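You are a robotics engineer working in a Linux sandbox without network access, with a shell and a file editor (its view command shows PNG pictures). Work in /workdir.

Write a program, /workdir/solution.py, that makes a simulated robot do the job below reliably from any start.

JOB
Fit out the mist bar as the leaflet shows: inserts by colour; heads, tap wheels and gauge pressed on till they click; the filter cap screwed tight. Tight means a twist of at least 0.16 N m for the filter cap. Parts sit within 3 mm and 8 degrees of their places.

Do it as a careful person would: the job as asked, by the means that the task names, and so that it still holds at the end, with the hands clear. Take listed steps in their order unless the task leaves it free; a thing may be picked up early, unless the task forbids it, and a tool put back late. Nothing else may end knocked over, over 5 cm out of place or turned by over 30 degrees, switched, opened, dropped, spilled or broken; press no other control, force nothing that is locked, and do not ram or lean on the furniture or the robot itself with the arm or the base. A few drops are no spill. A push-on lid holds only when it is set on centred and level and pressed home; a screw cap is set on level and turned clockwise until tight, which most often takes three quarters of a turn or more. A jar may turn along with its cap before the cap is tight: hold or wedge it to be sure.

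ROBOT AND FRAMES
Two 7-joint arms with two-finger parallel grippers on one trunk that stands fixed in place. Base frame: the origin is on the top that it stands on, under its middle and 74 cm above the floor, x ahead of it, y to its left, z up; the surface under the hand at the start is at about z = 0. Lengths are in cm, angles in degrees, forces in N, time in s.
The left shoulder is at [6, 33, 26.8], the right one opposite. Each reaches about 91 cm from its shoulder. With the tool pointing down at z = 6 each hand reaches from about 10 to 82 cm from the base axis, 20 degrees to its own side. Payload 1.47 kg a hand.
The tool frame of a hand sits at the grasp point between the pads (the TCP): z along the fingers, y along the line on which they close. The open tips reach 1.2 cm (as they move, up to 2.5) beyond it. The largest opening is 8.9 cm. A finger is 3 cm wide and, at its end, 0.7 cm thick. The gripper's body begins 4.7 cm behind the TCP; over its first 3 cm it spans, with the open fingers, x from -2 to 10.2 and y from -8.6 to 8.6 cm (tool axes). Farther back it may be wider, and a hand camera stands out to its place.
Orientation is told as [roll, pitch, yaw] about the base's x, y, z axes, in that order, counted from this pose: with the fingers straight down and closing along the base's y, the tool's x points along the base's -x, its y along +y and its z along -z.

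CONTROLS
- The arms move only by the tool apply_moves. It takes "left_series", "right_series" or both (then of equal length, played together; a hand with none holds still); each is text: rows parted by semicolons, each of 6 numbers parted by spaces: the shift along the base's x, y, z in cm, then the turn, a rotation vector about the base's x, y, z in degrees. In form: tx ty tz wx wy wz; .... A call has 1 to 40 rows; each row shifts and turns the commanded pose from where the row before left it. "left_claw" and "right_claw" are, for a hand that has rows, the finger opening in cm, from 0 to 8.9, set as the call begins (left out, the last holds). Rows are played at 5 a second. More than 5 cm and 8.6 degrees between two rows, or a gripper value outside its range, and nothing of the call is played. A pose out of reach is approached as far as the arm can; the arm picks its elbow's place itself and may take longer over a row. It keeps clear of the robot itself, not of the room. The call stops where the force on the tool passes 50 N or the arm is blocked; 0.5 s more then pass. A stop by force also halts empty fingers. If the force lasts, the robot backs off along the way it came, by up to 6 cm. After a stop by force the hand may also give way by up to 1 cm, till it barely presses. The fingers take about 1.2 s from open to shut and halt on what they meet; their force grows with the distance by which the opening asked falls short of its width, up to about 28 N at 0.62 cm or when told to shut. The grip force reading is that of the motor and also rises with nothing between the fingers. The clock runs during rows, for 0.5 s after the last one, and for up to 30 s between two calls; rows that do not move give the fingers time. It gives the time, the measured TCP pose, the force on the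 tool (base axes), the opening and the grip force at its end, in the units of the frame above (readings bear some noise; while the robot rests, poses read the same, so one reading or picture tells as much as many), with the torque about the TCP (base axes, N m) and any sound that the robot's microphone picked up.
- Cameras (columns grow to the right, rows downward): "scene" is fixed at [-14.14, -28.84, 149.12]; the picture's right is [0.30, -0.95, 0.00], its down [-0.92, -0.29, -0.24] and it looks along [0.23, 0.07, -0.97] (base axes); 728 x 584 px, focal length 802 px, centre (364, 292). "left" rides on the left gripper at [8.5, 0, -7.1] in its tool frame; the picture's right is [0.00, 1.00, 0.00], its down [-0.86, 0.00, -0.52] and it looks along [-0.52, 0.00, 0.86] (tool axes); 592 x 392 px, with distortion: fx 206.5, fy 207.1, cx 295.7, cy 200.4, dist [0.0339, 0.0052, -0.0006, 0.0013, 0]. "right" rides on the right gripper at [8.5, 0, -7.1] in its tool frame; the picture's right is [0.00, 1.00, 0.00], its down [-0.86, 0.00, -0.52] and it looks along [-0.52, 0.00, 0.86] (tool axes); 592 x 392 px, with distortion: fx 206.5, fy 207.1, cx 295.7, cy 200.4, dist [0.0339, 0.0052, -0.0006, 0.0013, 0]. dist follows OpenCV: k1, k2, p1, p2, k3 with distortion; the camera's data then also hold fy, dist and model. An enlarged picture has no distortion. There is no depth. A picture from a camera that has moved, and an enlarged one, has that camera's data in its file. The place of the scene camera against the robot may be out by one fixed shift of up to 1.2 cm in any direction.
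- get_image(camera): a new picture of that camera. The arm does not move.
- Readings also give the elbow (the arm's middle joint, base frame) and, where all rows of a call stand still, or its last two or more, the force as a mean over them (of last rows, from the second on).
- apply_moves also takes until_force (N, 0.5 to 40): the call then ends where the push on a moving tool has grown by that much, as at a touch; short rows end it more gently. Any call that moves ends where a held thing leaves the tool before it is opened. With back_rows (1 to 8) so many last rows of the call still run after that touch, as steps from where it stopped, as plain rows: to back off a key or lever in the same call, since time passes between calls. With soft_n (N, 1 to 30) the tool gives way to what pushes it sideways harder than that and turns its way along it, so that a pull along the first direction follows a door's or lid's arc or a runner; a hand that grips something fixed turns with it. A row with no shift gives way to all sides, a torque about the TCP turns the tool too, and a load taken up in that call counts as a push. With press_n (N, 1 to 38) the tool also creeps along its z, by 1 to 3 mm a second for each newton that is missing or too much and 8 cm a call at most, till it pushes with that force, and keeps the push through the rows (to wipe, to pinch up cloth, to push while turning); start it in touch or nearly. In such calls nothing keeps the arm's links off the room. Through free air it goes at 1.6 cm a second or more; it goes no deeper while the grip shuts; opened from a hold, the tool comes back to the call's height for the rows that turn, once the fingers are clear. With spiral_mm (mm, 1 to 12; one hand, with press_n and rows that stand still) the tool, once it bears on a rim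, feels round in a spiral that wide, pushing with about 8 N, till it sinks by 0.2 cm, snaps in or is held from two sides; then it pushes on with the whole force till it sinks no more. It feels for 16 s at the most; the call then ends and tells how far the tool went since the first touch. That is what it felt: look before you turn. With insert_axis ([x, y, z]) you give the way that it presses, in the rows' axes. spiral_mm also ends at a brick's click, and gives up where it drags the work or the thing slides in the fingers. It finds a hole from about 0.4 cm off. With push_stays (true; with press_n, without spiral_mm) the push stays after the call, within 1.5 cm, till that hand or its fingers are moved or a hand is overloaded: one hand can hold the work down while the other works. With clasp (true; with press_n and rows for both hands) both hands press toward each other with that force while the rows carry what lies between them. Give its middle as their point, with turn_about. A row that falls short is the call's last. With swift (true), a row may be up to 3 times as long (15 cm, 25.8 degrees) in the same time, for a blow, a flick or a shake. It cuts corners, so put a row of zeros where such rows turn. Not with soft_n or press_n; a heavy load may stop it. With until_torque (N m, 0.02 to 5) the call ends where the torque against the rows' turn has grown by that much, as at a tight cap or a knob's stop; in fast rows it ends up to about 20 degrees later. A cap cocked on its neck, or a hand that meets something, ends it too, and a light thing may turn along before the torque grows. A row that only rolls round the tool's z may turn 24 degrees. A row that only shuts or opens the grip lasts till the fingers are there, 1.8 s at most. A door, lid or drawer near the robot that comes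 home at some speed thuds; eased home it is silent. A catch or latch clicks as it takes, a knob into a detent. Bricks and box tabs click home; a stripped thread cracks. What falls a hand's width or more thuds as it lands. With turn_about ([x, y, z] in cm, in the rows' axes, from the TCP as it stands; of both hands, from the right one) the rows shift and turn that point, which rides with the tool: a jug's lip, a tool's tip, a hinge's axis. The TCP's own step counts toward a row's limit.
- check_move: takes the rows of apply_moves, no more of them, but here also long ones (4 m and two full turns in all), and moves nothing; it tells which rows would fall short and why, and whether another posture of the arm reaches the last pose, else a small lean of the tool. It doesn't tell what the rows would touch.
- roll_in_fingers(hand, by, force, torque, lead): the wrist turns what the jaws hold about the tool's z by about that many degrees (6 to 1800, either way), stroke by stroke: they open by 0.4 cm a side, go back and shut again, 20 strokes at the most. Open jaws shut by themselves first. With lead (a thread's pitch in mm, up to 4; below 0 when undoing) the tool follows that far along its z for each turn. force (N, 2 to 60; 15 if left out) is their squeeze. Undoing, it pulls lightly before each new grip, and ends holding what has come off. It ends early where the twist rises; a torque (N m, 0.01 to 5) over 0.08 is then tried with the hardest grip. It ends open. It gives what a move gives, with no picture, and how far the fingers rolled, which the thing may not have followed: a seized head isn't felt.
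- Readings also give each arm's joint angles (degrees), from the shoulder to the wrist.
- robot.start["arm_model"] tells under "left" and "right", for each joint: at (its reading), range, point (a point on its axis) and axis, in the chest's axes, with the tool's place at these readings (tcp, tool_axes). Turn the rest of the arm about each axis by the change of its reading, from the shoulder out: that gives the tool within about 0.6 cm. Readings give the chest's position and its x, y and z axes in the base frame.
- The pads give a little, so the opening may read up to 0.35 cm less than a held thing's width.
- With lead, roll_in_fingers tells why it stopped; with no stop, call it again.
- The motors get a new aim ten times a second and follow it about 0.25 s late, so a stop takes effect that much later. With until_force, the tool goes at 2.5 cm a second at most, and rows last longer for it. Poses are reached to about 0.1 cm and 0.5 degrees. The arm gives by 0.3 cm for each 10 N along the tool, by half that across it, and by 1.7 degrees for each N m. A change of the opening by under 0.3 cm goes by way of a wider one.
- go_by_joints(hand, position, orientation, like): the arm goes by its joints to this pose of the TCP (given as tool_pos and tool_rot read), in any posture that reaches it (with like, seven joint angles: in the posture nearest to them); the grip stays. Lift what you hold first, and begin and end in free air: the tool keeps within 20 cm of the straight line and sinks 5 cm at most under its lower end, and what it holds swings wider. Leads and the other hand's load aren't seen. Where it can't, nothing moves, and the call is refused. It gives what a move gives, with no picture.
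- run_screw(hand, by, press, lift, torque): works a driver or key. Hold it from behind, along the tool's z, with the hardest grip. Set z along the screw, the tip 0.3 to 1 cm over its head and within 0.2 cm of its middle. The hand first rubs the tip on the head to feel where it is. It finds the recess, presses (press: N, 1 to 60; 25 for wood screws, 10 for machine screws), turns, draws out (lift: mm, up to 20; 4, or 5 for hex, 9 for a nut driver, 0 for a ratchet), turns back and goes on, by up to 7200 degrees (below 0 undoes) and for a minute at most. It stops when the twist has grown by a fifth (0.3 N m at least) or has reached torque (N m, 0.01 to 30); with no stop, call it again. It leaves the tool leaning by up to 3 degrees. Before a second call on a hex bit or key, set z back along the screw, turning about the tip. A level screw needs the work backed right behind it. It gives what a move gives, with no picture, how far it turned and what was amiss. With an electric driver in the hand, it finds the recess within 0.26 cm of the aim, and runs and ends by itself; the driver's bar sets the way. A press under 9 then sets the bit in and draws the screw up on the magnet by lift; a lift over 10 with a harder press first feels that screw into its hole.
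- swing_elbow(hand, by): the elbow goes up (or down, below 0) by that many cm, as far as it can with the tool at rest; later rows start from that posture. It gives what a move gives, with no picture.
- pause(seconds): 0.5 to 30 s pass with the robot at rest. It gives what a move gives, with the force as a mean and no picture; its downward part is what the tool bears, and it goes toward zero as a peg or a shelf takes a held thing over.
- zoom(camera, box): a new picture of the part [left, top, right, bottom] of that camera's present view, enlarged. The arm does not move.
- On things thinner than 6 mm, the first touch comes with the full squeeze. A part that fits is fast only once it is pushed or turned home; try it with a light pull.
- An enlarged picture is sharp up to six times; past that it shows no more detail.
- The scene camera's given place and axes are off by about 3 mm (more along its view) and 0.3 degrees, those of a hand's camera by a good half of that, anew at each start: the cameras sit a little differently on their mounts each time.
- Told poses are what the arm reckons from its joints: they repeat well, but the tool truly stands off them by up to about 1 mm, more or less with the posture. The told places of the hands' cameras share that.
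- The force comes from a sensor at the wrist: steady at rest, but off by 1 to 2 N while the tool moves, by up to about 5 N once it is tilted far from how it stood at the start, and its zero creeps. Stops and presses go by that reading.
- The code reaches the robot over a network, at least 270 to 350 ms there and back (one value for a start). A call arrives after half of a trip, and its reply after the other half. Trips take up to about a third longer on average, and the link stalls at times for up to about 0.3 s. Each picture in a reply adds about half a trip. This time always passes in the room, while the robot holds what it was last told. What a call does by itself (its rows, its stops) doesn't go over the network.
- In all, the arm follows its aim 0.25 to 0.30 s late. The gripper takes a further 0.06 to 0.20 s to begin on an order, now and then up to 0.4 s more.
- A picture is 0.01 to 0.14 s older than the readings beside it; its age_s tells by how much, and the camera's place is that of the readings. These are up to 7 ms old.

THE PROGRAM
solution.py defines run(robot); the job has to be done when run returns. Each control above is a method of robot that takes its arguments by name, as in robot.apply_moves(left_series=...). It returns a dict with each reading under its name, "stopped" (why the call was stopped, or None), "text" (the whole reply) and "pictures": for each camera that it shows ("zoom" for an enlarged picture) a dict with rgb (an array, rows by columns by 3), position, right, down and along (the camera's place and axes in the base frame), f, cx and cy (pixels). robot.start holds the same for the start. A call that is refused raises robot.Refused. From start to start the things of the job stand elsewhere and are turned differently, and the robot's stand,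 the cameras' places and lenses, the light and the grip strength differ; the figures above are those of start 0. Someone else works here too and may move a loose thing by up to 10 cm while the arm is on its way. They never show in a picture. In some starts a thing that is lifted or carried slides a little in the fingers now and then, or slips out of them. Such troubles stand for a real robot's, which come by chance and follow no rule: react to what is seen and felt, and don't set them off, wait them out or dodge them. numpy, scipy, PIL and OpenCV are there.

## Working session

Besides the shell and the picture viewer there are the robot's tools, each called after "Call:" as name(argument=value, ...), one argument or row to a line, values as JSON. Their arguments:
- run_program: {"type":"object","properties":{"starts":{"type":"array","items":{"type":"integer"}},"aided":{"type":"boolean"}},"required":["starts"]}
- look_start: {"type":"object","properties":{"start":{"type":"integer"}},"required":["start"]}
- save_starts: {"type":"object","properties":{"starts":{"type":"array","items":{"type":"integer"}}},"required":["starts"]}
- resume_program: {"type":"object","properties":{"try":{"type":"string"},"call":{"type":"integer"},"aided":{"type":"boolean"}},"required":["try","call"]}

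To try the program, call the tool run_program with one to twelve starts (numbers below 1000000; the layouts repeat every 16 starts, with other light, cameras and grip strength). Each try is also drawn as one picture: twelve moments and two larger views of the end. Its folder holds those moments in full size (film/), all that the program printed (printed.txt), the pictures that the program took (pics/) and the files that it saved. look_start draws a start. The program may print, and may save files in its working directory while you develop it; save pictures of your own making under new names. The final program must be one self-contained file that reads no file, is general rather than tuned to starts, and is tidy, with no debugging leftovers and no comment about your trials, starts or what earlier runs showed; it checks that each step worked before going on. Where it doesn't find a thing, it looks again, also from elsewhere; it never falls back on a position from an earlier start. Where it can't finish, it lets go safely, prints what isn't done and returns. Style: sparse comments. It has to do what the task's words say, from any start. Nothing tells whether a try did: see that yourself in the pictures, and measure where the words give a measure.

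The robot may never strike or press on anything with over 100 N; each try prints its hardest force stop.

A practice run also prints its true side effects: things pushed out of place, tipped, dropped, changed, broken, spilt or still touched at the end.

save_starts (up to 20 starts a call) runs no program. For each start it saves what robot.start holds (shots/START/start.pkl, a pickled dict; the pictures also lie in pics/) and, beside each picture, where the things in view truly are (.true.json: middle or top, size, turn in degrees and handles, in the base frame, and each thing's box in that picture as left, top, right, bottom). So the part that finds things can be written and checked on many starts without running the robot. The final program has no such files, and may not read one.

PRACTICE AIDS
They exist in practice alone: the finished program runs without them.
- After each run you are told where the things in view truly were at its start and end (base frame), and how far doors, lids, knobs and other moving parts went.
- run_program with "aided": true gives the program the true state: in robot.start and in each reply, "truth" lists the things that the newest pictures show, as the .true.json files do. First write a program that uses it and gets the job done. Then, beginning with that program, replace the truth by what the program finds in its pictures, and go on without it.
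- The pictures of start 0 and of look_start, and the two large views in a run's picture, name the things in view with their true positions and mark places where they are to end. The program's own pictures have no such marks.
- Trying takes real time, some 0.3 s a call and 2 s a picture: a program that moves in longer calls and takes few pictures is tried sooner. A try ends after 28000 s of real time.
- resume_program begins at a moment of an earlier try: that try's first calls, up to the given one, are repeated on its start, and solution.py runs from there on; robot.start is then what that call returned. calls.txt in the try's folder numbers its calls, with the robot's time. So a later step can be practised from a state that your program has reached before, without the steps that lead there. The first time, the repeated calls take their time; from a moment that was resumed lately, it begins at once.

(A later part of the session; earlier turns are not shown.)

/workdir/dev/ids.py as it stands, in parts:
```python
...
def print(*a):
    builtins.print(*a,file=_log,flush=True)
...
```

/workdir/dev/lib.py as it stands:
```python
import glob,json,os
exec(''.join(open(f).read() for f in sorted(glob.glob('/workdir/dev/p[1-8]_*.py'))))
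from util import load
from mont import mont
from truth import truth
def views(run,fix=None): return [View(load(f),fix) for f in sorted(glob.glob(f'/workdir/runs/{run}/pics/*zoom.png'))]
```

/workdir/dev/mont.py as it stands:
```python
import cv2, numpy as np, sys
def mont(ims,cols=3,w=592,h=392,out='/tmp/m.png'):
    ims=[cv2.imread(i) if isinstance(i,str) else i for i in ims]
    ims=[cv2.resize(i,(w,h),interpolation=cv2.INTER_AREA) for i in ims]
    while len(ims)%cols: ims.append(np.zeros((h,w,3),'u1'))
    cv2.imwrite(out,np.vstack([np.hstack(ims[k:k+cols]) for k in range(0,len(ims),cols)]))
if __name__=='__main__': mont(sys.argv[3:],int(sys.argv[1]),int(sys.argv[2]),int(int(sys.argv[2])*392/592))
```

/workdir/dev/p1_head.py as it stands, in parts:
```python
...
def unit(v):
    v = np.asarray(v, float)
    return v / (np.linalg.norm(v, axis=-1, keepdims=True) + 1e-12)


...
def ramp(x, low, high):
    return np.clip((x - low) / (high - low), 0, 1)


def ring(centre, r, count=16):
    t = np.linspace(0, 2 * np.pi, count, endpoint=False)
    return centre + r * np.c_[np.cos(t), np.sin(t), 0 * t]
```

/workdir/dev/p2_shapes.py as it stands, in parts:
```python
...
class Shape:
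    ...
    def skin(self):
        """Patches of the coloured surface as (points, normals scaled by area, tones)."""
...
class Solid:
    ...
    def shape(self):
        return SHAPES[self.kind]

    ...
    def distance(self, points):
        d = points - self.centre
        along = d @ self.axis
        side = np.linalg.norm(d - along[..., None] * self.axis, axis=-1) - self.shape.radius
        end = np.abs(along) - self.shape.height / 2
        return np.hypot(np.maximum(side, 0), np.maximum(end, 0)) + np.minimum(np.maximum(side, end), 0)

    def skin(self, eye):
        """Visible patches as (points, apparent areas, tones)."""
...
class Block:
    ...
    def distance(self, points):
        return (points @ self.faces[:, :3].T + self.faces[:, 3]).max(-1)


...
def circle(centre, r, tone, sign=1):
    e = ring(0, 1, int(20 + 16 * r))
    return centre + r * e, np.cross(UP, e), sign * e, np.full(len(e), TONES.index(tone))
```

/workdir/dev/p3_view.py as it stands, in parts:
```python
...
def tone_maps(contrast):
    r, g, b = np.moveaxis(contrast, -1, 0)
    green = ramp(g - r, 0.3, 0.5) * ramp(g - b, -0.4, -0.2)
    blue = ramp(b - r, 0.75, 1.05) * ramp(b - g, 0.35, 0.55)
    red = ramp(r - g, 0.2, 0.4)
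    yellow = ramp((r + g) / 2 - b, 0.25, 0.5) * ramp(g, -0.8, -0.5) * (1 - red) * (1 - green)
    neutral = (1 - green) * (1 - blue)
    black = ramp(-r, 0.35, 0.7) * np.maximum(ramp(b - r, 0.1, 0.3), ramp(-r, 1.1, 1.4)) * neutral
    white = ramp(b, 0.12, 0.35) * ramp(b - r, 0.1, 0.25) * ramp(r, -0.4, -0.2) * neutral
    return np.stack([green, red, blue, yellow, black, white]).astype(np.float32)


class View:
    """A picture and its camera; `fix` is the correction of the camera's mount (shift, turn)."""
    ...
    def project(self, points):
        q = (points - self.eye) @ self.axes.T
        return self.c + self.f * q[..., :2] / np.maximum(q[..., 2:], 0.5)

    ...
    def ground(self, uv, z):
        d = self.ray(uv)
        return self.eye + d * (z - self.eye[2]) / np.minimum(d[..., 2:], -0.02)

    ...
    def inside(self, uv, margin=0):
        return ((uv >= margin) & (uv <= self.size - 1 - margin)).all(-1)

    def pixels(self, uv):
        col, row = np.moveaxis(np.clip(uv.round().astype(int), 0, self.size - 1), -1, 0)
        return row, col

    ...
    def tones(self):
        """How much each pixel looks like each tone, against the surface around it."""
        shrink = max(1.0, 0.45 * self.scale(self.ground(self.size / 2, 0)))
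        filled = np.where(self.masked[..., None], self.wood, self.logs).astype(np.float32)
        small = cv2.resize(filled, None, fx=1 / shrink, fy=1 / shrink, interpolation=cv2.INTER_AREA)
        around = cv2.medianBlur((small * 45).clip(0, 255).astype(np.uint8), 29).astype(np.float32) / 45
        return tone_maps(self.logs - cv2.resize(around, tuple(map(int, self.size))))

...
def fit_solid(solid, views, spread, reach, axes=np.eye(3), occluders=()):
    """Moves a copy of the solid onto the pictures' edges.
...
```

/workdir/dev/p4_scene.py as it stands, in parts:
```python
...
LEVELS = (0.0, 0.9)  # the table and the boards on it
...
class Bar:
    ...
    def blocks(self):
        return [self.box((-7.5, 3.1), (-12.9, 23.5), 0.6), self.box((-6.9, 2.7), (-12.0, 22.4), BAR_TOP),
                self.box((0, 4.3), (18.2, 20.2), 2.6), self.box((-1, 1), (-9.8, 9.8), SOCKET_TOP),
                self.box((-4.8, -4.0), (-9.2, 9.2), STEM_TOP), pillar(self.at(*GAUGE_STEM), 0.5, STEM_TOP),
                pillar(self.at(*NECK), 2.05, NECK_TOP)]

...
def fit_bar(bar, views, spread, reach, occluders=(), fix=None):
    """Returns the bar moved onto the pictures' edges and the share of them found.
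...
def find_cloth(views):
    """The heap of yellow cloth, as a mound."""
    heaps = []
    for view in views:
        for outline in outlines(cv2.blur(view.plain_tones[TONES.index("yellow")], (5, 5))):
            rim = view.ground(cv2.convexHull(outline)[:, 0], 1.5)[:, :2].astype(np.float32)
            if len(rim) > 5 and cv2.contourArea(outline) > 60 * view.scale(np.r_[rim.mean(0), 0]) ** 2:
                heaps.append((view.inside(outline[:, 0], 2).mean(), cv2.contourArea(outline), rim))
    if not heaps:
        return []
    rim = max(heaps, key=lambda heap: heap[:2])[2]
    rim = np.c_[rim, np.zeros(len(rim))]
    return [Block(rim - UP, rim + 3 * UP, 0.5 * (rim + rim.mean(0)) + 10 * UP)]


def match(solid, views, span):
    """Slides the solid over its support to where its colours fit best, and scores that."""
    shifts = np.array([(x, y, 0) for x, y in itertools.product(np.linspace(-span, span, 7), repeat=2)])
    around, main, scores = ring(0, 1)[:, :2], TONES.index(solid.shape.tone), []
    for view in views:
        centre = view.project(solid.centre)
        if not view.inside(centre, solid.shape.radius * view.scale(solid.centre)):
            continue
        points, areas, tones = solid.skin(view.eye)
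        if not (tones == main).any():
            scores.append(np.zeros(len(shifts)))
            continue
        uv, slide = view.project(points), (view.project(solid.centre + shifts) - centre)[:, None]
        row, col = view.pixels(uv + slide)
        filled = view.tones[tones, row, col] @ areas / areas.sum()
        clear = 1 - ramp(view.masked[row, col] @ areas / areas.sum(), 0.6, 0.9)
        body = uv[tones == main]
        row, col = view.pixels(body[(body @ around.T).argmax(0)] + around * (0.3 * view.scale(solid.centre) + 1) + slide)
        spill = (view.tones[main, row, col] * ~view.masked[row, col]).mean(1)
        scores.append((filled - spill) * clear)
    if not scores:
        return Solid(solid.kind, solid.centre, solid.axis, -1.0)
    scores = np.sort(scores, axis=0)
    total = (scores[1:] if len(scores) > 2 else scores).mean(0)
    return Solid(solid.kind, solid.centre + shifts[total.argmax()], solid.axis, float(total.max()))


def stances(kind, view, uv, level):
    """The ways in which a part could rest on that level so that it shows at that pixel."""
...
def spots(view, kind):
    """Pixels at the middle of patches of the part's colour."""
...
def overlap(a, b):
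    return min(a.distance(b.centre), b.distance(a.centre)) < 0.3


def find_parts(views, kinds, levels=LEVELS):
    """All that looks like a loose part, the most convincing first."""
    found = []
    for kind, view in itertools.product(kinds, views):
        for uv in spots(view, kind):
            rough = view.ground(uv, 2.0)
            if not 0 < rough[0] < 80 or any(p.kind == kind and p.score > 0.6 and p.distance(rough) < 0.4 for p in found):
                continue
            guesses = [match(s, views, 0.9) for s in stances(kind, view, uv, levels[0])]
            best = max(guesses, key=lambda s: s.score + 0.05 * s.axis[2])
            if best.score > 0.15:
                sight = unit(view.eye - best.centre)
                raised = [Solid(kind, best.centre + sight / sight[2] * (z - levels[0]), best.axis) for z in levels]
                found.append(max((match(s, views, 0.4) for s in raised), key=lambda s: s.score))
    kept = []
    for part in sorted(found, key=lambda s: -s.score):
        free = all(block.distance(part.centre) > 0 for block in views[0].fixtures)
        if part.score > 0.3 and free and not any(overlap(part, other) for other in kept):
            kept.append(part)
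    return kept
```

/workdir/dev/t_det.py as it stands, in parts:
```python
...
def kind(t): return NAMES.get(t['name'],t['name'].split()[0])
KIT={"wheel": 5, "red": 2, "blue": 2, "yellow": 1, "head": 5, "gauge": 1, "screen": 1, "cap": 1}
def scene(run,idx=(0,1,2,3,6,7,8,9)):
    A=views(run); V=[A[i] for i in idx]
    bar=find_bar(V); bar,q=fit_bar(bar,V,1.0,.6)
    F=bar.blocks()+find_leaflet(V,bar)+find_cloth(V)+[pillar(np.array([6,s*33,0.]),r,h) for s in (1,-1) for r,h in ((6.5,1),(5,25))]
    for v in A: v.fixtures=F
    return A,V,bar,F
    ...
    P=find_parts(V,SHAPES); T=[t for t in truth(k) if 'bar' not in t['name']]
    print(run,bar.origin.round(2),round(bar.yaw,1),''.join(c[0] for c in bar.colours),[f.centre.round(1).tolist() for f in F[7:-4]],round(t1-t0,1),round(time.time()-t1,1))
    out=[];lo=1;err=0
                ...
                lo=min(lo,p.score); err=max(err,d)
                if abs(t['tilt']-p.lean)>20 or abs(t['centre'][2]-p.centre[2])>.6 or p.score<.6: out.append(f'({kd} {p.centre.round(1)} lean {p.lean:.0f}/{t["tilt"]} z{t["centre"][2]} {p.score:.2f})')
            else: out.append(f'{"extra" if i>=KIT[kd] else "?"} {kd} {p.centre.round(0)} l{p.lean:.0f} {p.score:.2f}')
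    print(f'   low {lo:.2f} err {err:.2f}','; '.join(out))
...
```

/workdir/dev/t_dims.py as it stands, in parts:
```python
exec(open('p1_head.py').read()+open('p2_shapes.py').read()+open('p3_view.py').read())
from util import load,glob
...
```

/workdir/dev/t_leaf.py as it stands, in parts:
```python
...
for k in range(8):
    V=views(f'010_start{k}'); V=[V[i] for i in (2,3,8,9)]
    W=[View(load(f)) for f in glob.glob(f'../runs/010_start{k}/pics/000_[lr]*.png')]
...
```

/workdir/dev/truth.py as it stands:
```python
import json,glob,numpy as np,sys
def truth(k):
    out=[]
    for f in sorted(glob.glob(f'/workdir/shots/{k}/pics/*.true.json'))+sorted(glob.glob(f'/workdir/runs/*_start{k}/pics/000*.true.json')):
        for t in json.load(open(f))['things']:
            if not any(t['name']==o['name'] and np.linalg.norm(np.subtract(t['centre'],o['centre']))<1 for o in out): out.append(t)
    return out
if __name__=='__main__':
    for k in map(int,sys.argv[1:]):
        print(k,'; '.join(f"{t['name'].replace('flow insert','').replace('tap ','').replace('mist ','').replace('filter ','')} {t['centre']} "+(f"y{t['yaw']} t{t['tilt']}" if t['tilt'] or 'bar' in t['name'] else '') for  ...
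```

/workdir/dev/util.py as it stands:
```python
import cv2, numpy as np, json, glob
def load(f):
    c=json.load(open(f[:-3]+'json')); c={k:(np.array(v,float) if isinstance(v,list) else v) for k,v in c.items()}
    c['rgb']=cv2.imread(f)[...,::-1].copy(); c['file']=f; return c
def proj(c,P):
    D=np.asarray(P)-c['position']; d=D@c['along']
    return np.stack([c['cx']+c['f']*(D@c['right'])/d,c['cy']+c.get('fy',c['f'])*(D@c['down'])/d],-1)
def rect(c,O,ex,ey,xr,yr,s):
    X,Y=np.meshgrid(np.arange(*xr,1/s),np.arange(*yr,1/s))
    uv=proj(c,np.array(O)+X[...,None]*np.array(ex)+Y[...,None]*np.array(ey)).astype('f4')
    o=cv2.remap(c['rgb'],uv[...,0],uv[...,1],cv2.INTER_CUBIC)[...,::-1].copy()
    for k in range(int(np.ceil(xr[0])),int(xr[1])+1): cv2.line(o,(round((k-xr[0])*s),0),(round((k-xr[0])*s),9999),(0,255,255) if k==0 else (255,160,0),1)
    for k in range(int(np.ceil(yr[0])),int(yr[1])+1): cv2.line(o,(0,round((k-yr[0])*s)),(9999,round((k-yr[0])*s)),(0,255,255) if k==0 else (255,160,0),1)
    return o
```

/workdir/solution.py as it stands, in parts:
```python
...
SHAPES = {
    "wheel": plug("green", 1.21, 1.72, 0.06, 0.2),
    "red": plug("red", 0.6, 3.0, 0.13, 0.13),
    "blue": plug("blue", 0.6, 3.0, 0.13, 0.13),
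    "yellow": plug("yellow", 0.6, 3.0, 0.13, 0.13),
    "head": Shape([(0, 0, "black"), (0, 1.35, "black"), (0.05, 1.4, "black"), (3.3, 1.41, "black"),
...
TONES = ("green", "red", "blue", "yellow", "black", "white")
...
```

View /tmp/m.png

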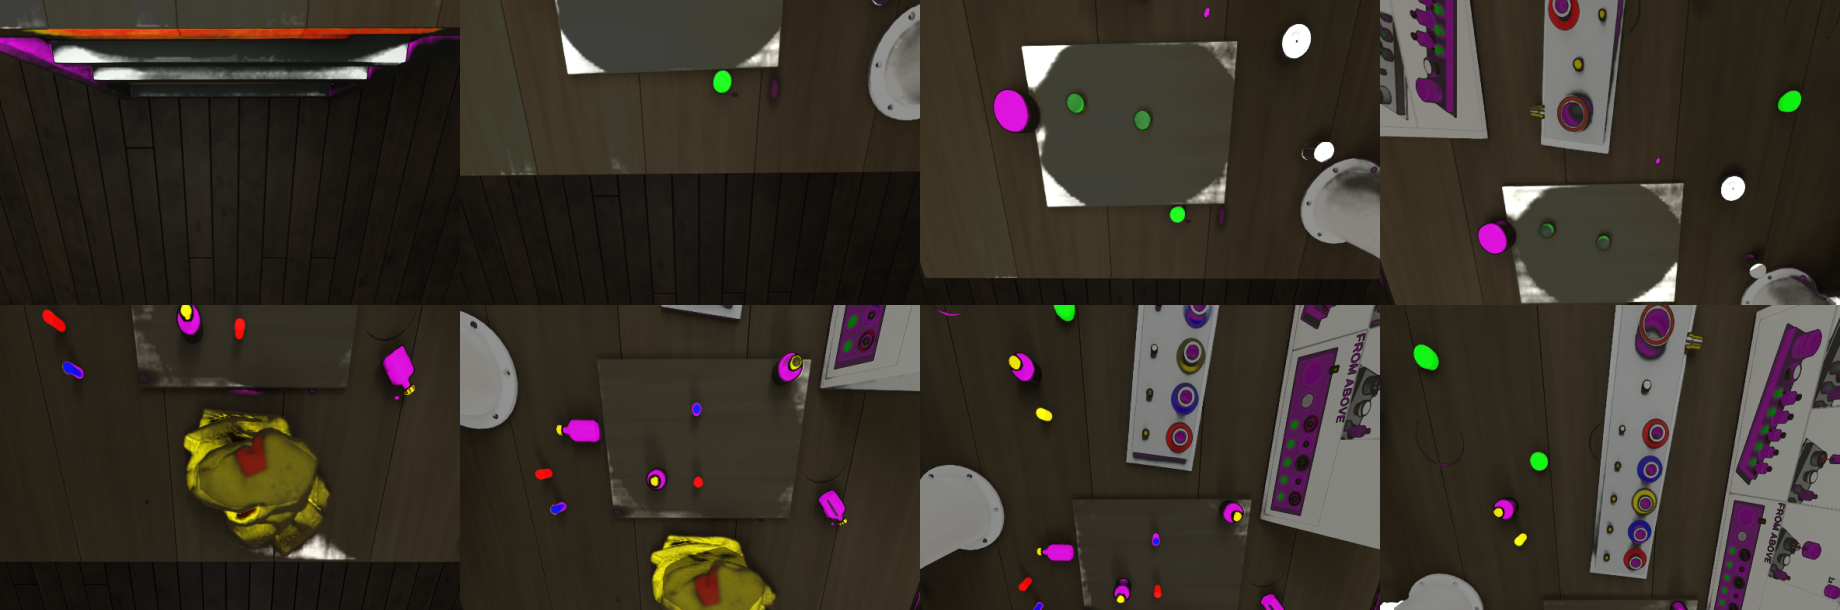

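```bash
cd /workdir/dev; cat > t_col.py <<'E'
from t_det import *
import t_det,collections
D=collections.defaultdict(list)
t_det.tone_maps=None
import lib
for k in range(8):
    A,V,bar,F=scene(f'010_start{k}'); P=find_parts(V,SHAPES)
    T=[t for t in truth(k) if 'bar' not in t['name'] and t['tilt']==0]
    old=lib.tone_maps; lib.tone_maps=lambda c,*a:c
    for v in V:
        c=View.tones.func(v)
        for t in T:
            s=Solid(kind(t),np.array(t['centre']))
            if not v.inside(v.project(s.centre),25): continue
            s=fit_solid(s,[v],[.3,.3,.01,.1,.1,.1],.3)
            p,a,tn=s.skin(v.eye); m=(tn==TONES.index(s.shape.tone))&(a>.45*a.max())
            D[s.kind].append(c[v.pixels(v.project(p[m]))])
            uv=v.project(s.corners); ar=ring(0,1)[:,:2]; D['ring '+s.kind].append(c[v.pixels(uv[(uv@ar.T).argmax(0)]+ar*3.5)])
    lib.tone_maps=old
np.set_printoptions(precision=2,suppress=True,linewidth=200)
for k in sorted(D):
    r,g,b=np.vstack(D[k]).T; q=(2,10,50,90,98)
    print(k.ljust(12),'r',np.percentile(r,q),'g-r',np.percentile(g-r,q),'b-r',np.percentile(b-r,q),'b-g',np.percentile(b-g,q))
im=np.full((400,800,3),255,'u1')
for k,col in (('ring head',(0,160,255)),('ring cap',(0,160,255)),('ring wheel',(0,160,255)),('head',(0,0,0)),('cap',(255,0,255)),('blue',(255,0,0)),('screen',(0,200,0)),('gauge',(200,200,0))):
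    for r,g,b in np.vstack(D.get(k,[np.zeros((0,3))])): cv2.circle(im,(int(600+r*250),int(330-(b-r)*200)),1,col,-1)
for x in np.arange(-2,1,.5): cv2.line(im,(int(600+x*250),0),(int(600+x*250),400),(128,128,128))
for y in np.arange(0,2,.5): cv2.line(im,(0,int(330-y*200)),(800,int(330-y*200)),(128,128,128))
cv2.imwrite('/tmp/m.png',im)
E
python3 t_col.py
```

```text
blue         r [-1.19 -1.12 -0.97 -0.58 -0.36] g-r [0.05 0.14 0.35 0.6  0.69] b-r [0.33 0.56 1.05 1.46 1.58] b-g [0.28 0.43 0.7  0.85 0.89]
cap          r [-1.15 -0.98 -0.76 -0.58 -0.54] g-r [0.03 0.09 0.17 0.2  0.21] b-r [0.12 0.24 0.46 0.5  0.51] b-g [0.08 0.16 0.28 0.31 0.32]
gauge        r [0.16 0.34 0.4  0.43 0.44] g-r [0.13 0.15 0.16 0.17 0.18] b-r [0.38 0.4  0.41 0.43 0.44] b-g [0.24 0.24 0.25 0.27 0.27]
head         r [-1.52 -1.25 -0.99 -0.64 -0.41] g-r [-0.1  -0.02  0.1   0.18  0.2 ] b-r [-0.37 -0.05  0.31  0.48  0.51] b-g [-0.29 -0.03  0.21  0.3   0.33]
red          r [-0.5  -0.32 -0.08  0.1   0.17] g-r [-1.15 -1.04 -0.81 -0.47 -0.3 ] b-r [-0.81 -0.77 -0.63 -0.36 -0.27] b-g [-0.    0.04  0.16  0.31  0.38]
ring blue    r [-0.68 -0.39 -0.08  0.01  0.04] g-r [-0.03 -0.02  0.    0.02  0.07] b-r [-0.04 -0.02  0.01  0.05  0.14] b-g [-0.03 -0.01  0.01  0.04  0.08]
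ring cap     r [-0.78 -0.55 -0.1   0.02  0.12] g-r [-0.02 -0.01  0.01  0.02  0.02] b-r [-0.01  0.    0.02  0.04  0.05] b-g [-0.01 -0.    0.02  0.03  0.04]
ring gauge   r [-0.6  -0.52 -0.09  0.03  0.07] g-r [-0.03 -0.02 -0.    0.02  0.03] b-r [-0.03 -0.02  0.01  0.03  0.04] b-g [-0.02 -0.01  0.01  0.02  0.03]
ring head    r [-0.85 -0.56 -0.09  0.04  0.11] g-r [-0.03 -0.02  0.01  0.05  0.07] b-r [-0.05 -0.02  0.02  0.09  0.13] b-g [-0.03 -0.01  0.01  0.05  0.07]
ring red     r [-0.58 -0.36 -0.07  0.    0.05] g-r [-0.05 -0.03 -0.    0.01  0.02] b-r [-0.06 -0.03 -0.    0.02  0.04] b-g [-0.03 -0.02  0.    0.02  0.03]
ring screen  r [-0.77 -0.42 -0.07  0.03  0.09] g-r [-0.04 -0.02  0.    0.02  0.03] b-r [-0.06 -0.02  0.01  0.03  0.16] b-g [-0.03 -0.01  0.01  0.03  0.13]
ring wheel   r [-0.57 -0.31 -0.07  0.02  0.14] g-r [-0.07 -0.03 -0.    0.02  0.06] b-r [-0.13 -0.03  0.01  0.04  0.11] b-g [-0.07 -0.02  0.01  0.03  0.06]
ring yellow  r [-0.6  -0.27 -0.09  0.03  0.08] g-r [-0.04 -0.02  0.    0.03  0.05] b-r [-0.04 -0.02  0.01  0.05  0.09] b-g [-0.03 -0.01  0.    0.03  0.04]
screen       r [0.13 0.23 0.33 0.42 0.45] g-r [0.12 0.14 0.16 0.18 0.22] b-r [0.33 0.37 0.41 0.44 0.53] b-g [0.2  0.22 0.25 0.27 0.31]
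wheel        r [-1.17 -0.91 -0.66 -0.41 -0.29] g-r [0.16 0.32 0.6  0.84 0.9 ] b-r [0.   0.14 0.46 0.59 0.62] b-g [-0.33 -0.28 -0.2  -0.08 -0.03]
yellow       r [-0.3  -0.12  0.15  0.41  0.43] g-r [-0.09 -0.07 -0.03  0.01  0.02] b-r [-1.56 -1.42 -1.1  -0.68 -0.47] b-g [-1.53 -1.4  -1.07 -0.68 -0.43]
```

View /tmp/m.png

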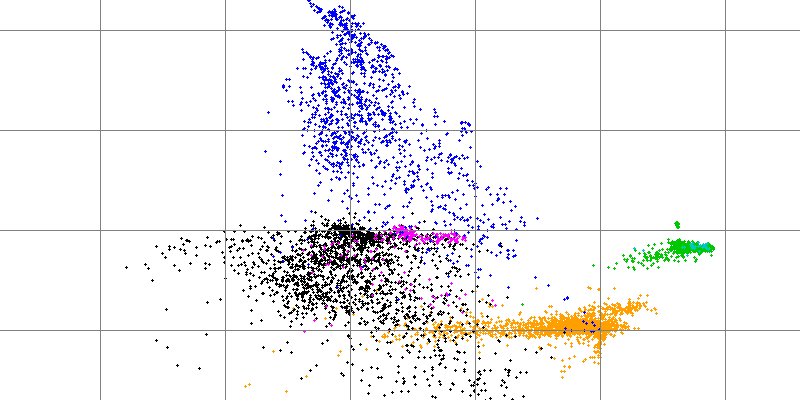

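```bash
cd /workdir/dev; python3 - <<'E'
s=open('p3_view.py').read()
a=s.index("    green = ramp"); b=s.index("    return np.stack([green")
s=s[:a]+'''    green = ramp(2 * g - r - b, 0.25, 0.45) * ramp(g - r, 0.1, 0.2)
    blue = ramp(b - r, 0.55, 0.75) * ramp(b - g, 0.25, 0.4)
    red = ramp(r - g, 0.2, 0.4)
    yellow = ramp((r + g) / 2 - b, 0.25, 0.5) * ramp(g, -0.8, -0.5) * (1 - red) * (1 - green)
    neutral = (1 - green) * (1 - blue)
    black = ramp(1.5 * (b - r) - r, 0.75, 1.05) * ramp(-r, 0.2, 0.45) * neutral
    white = ramp(b - r, 0.17, 0.3) * ramp(r, -0.3, -0.1) * neutral
'''+s[b:]
open('p3_view.py','w').write(s)
s=open('p4_scene.py').read()
s=s.replace('''    rim = np.c_[rim, np.zeros(len(rim))]
''','''    rim = np.c_[rim + 1.5 * unit(rim - rim.mean(0)), np.zeros(len(rim))]
''')
a=s.index("def find_parts")
s=s[:a]+'''def settle(guess, views):
    """Refines a guess on the outlines, and scores it by colour and outline together."""
    views = [v for v in views if v.inside(v.project(guess.centre))]
    solid = fit_solid(guess, views, [0.5, 0.5, 0.5, 1, 1, 12], 0.45)
    solid.score = match(solid, views, 0).score * (0.3 + 0.7 * solid.score)
    return solid


def find_parts(views, kinds, level=np.mean(LEVELS)):
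    """All that looks like a loose part, the most convincing first."""
    found = []
    for kind, view in itertools.product(kinds, views):
        for uv in spots(view, kind):
            rough = view.ground(uv, level + 1.5)
            if not 0 < rough[0] < 80 or any(p.kind == kind and p.score > 0.6 and p.distance(rough) < 0.4 for p in found):
                continue
            guesses = [match(s, views, 0.9) for s in stances(kind, view, uv, level)]
            ranked = sorted(guesses[1:], key=lambda s: -s.score)
            found += [settle(s, views) for s in guesses[:1] + ranked[:1] if s.score > 0.3]
    kept = []
    for part in sorted(found, key=lambda s: -s.score - 0.05 * s.axis[2]):
        free = all(block.distance(part.centre) > 0 for block in views[0].fixtures)
        if part.score > 0.25 and free and not any(overlap(part, other) for other in kept):
            kept.append(part)
    return kept
'''
s=s.replace("shifts = np.array([(x, y, 0) for x, y in itertools.product(np.linspace(-span, span, 7), repeat=2)])","steps = np.arange(-span, span + 0.01, 0.225)\n    shifts = np.array([(x, y, 0) for x, y in itertools.product(steps, steps)])")
open('p4_scene.py','w').write(s)
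s=open('t_det.py').read()
s=s.replace("    F=bar.blocks()","""    global FIX; FIX=[]
    for half in (A[:6],A[6:]):
        fix=np.zeros(6)
        for v in half: v.fix=fix
        bar,q=fit_bar(bar,half,1.0,.6,fix=fix); FIX.append((bar.origin[:2].round(2).tolist(),round(float(bar.yaw),2),round(float(q),2),(fix*[1,1,1,57,57,57]).round(2).tolist()))
    F=bar.blocks()""")
s=s.replace("print(run,bar.origin.round(2),round(bar.yaw,1),''.join(c[0] for c in bar.colours),[f.centre.round(1).tolist() for f in F[7:-4]],round(t1-t0,1),round(time.time()-t1,1))","print(run,FIX if os.environ.get('V') else '',round(time.time()-t1,1),end='')")
s=s.replace("p.score<.6","p.score<.5").replace("else: out.append(f'{\"extra\"","elif i>=KIT[kd] or p.score<.6: out.append(f'{\"extra\"")
open('t_det.py','w').write(s)
E
V=1 python3 t_det.py 010_start{7,6,5,4,3,2,1,0}
```

```text
010_start7 [([44.31, -0.65], -3.89, 0.9, [-0.02, 0.04, -0.14, 0.1, 0.17, -0.09]), ([44.15, -0.64], -3.91, 0.95, [-0.02, -0.04, -0.26, -0.04, -0.07, 0.05])] 7.2   low 0.63 err 0.20 (wheel [21.9 45.4  1.2] lean 1/26 z1.3 0.85); extra yellow [ 30. -43.   2.] l90 0.36; extra yellow [ 30. -43.   1.] l90 0.34; extra yellow [ 38. -41.   1.] l90 0.29; extra screen [56. 29.  1.] l90 0.25
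010_start6 [([41.55, -15.29], 0.14, 0.92, [-0.03, -0.14, -0.02, 0.12, 0.01, -0.19]), ([41.38, -15.28], 0.08, 0.92, [-0.03, 0.01, 0.06, 0.06, 0.04, 0.04])] 6.2   low 0.63 err 0.20 (wheel [46.8 31.8  1.4] lean 1/28 z1.3 0.74); (wheel [38.5 37.8  1. ] lean 90/0 z0.9 0.72); extra red [ 23. -41.   1.] l90 0.30; extra yellow [ 35. -68.   2.] l0 0.29; extra yellow [ 30. -58.   2.] l90 0.33; extra yellow [ 37. -56.   0.] l90 0.26
010_start5 [([44.0, -13.9], 5.43, 0.9, [-0.03, -0.16, 0.22, 0.19, 0.02, -0.21]), ([44.28, -13.96], 5.33, 0.92, [0.01, 0.14, -0.12, 0.12, -0.2, 0.18])] 7.5   low 0.43 err 0.24 extra yellow [ 30. -58.   2.] l90 0.32; extra yellow [ 38. -56.   1.] l90 0.26; extra yellow [ 32. -55.   1.] l90 0.26; extra yellow [ 29. -62.   1.] l90 0.25; (head [ 39.4 -51.3   3.5] lean 1/0 z3.6 0.43); extra screen [ 41. -75.   2.] l90 0.28
010_start4 [([43.16, 14.65], 4.23, 0.9, [0.06, 0.14, 0.33, 0.27, 0.25, -0.1]), ([42.97, 14.57], 4.1, 0.95, [0.01, -0.01, -0.5, -0.09, -0.17, -0.01])] 6.9   low 0.45 err 0.14 (blue [28.4 -6.5  2.1] lean 0/0 z2.4 0.45); extra blue [ 24. -27.   1.] l90 0.25; extra yellow [ 30. -29.   1.] l90 0.36; extra yellow [ 38. -26.   1.] l90 0.32; extra yellow [ 36. -40.   1.] l90 0.29
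010_start3 [([41.62, -0.11], 0.21, 0.89, [-0.05, -0.11, 0.05, 0.12, 0.08, -0.04]), ([41.44, -0.32], -0.03, 0.93, [-0.07, -0.16, -0.26, 0.01, 0.02, 0.26])] 6.1   low 0.64 err 0.17 extra blue [ 17. -33.   1.] l90 0.27; extra yellow [ 30. -43.   2.] l90 0.32; extra yellow [ 39. -41.   1.] l90 0.27; extra yellow [ 39. -41.   2.] l90 0.26
010_start2 [([44.22, 2.85], -0.55, 0.89, [-0.07, 0.13, 0.11, 0.13, 0.07, -0.16]), ([44.31, 3.1], -0.57, 0.96, [-0.19, -0.26, 0.19, -0.01, -0.14, 0.02])] 4.4   low 0.64 err 0.29 (head [21.9  2.1  3.3] lean 0/0 z2.7 0.68); extra screen [15. 35.  2.] l90 0.29
010_start1 [([40.57, 14.12], 2.85, 0.92, [0.03, 0.06, -0.11, 0.02, -0.18, 0.13]), ([40.83, 13.91], 2.82, 0.94, [-0.07, 0.03, 0.21, 0.04, -0.04, 0.04])] 6.1   low 0.54 err 0.27 extra blue [ 18. -28.   1.] l90 0.29; extra yellow [ 30. -29.   2.] l90 0.38; extra yellow [ 38. -26.   1.] l90 0.25
010_start0 [([39.61, -14.46], -6.86, 0.91, [-0.12, 0.08, 0.04, -0.02, 0.05, -0.18]), ([39.84, -14.46], -7.11, 0.94, [0.1, 0.03, 0.02, -0.14, -0.01, -0.05])] 6.3   low 0.63 err 0.31 extra blue [ 14. -49.   0.] l90 0.29; extra yellow [ 30. -58.   2.] l90 0.45; extra yellow [ 38. -55.   1.] l90 0.29; extra yellow [ 38. -55.   2.] l90 0.26; extra screen [10. 26.  2.] l90 0.42
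```

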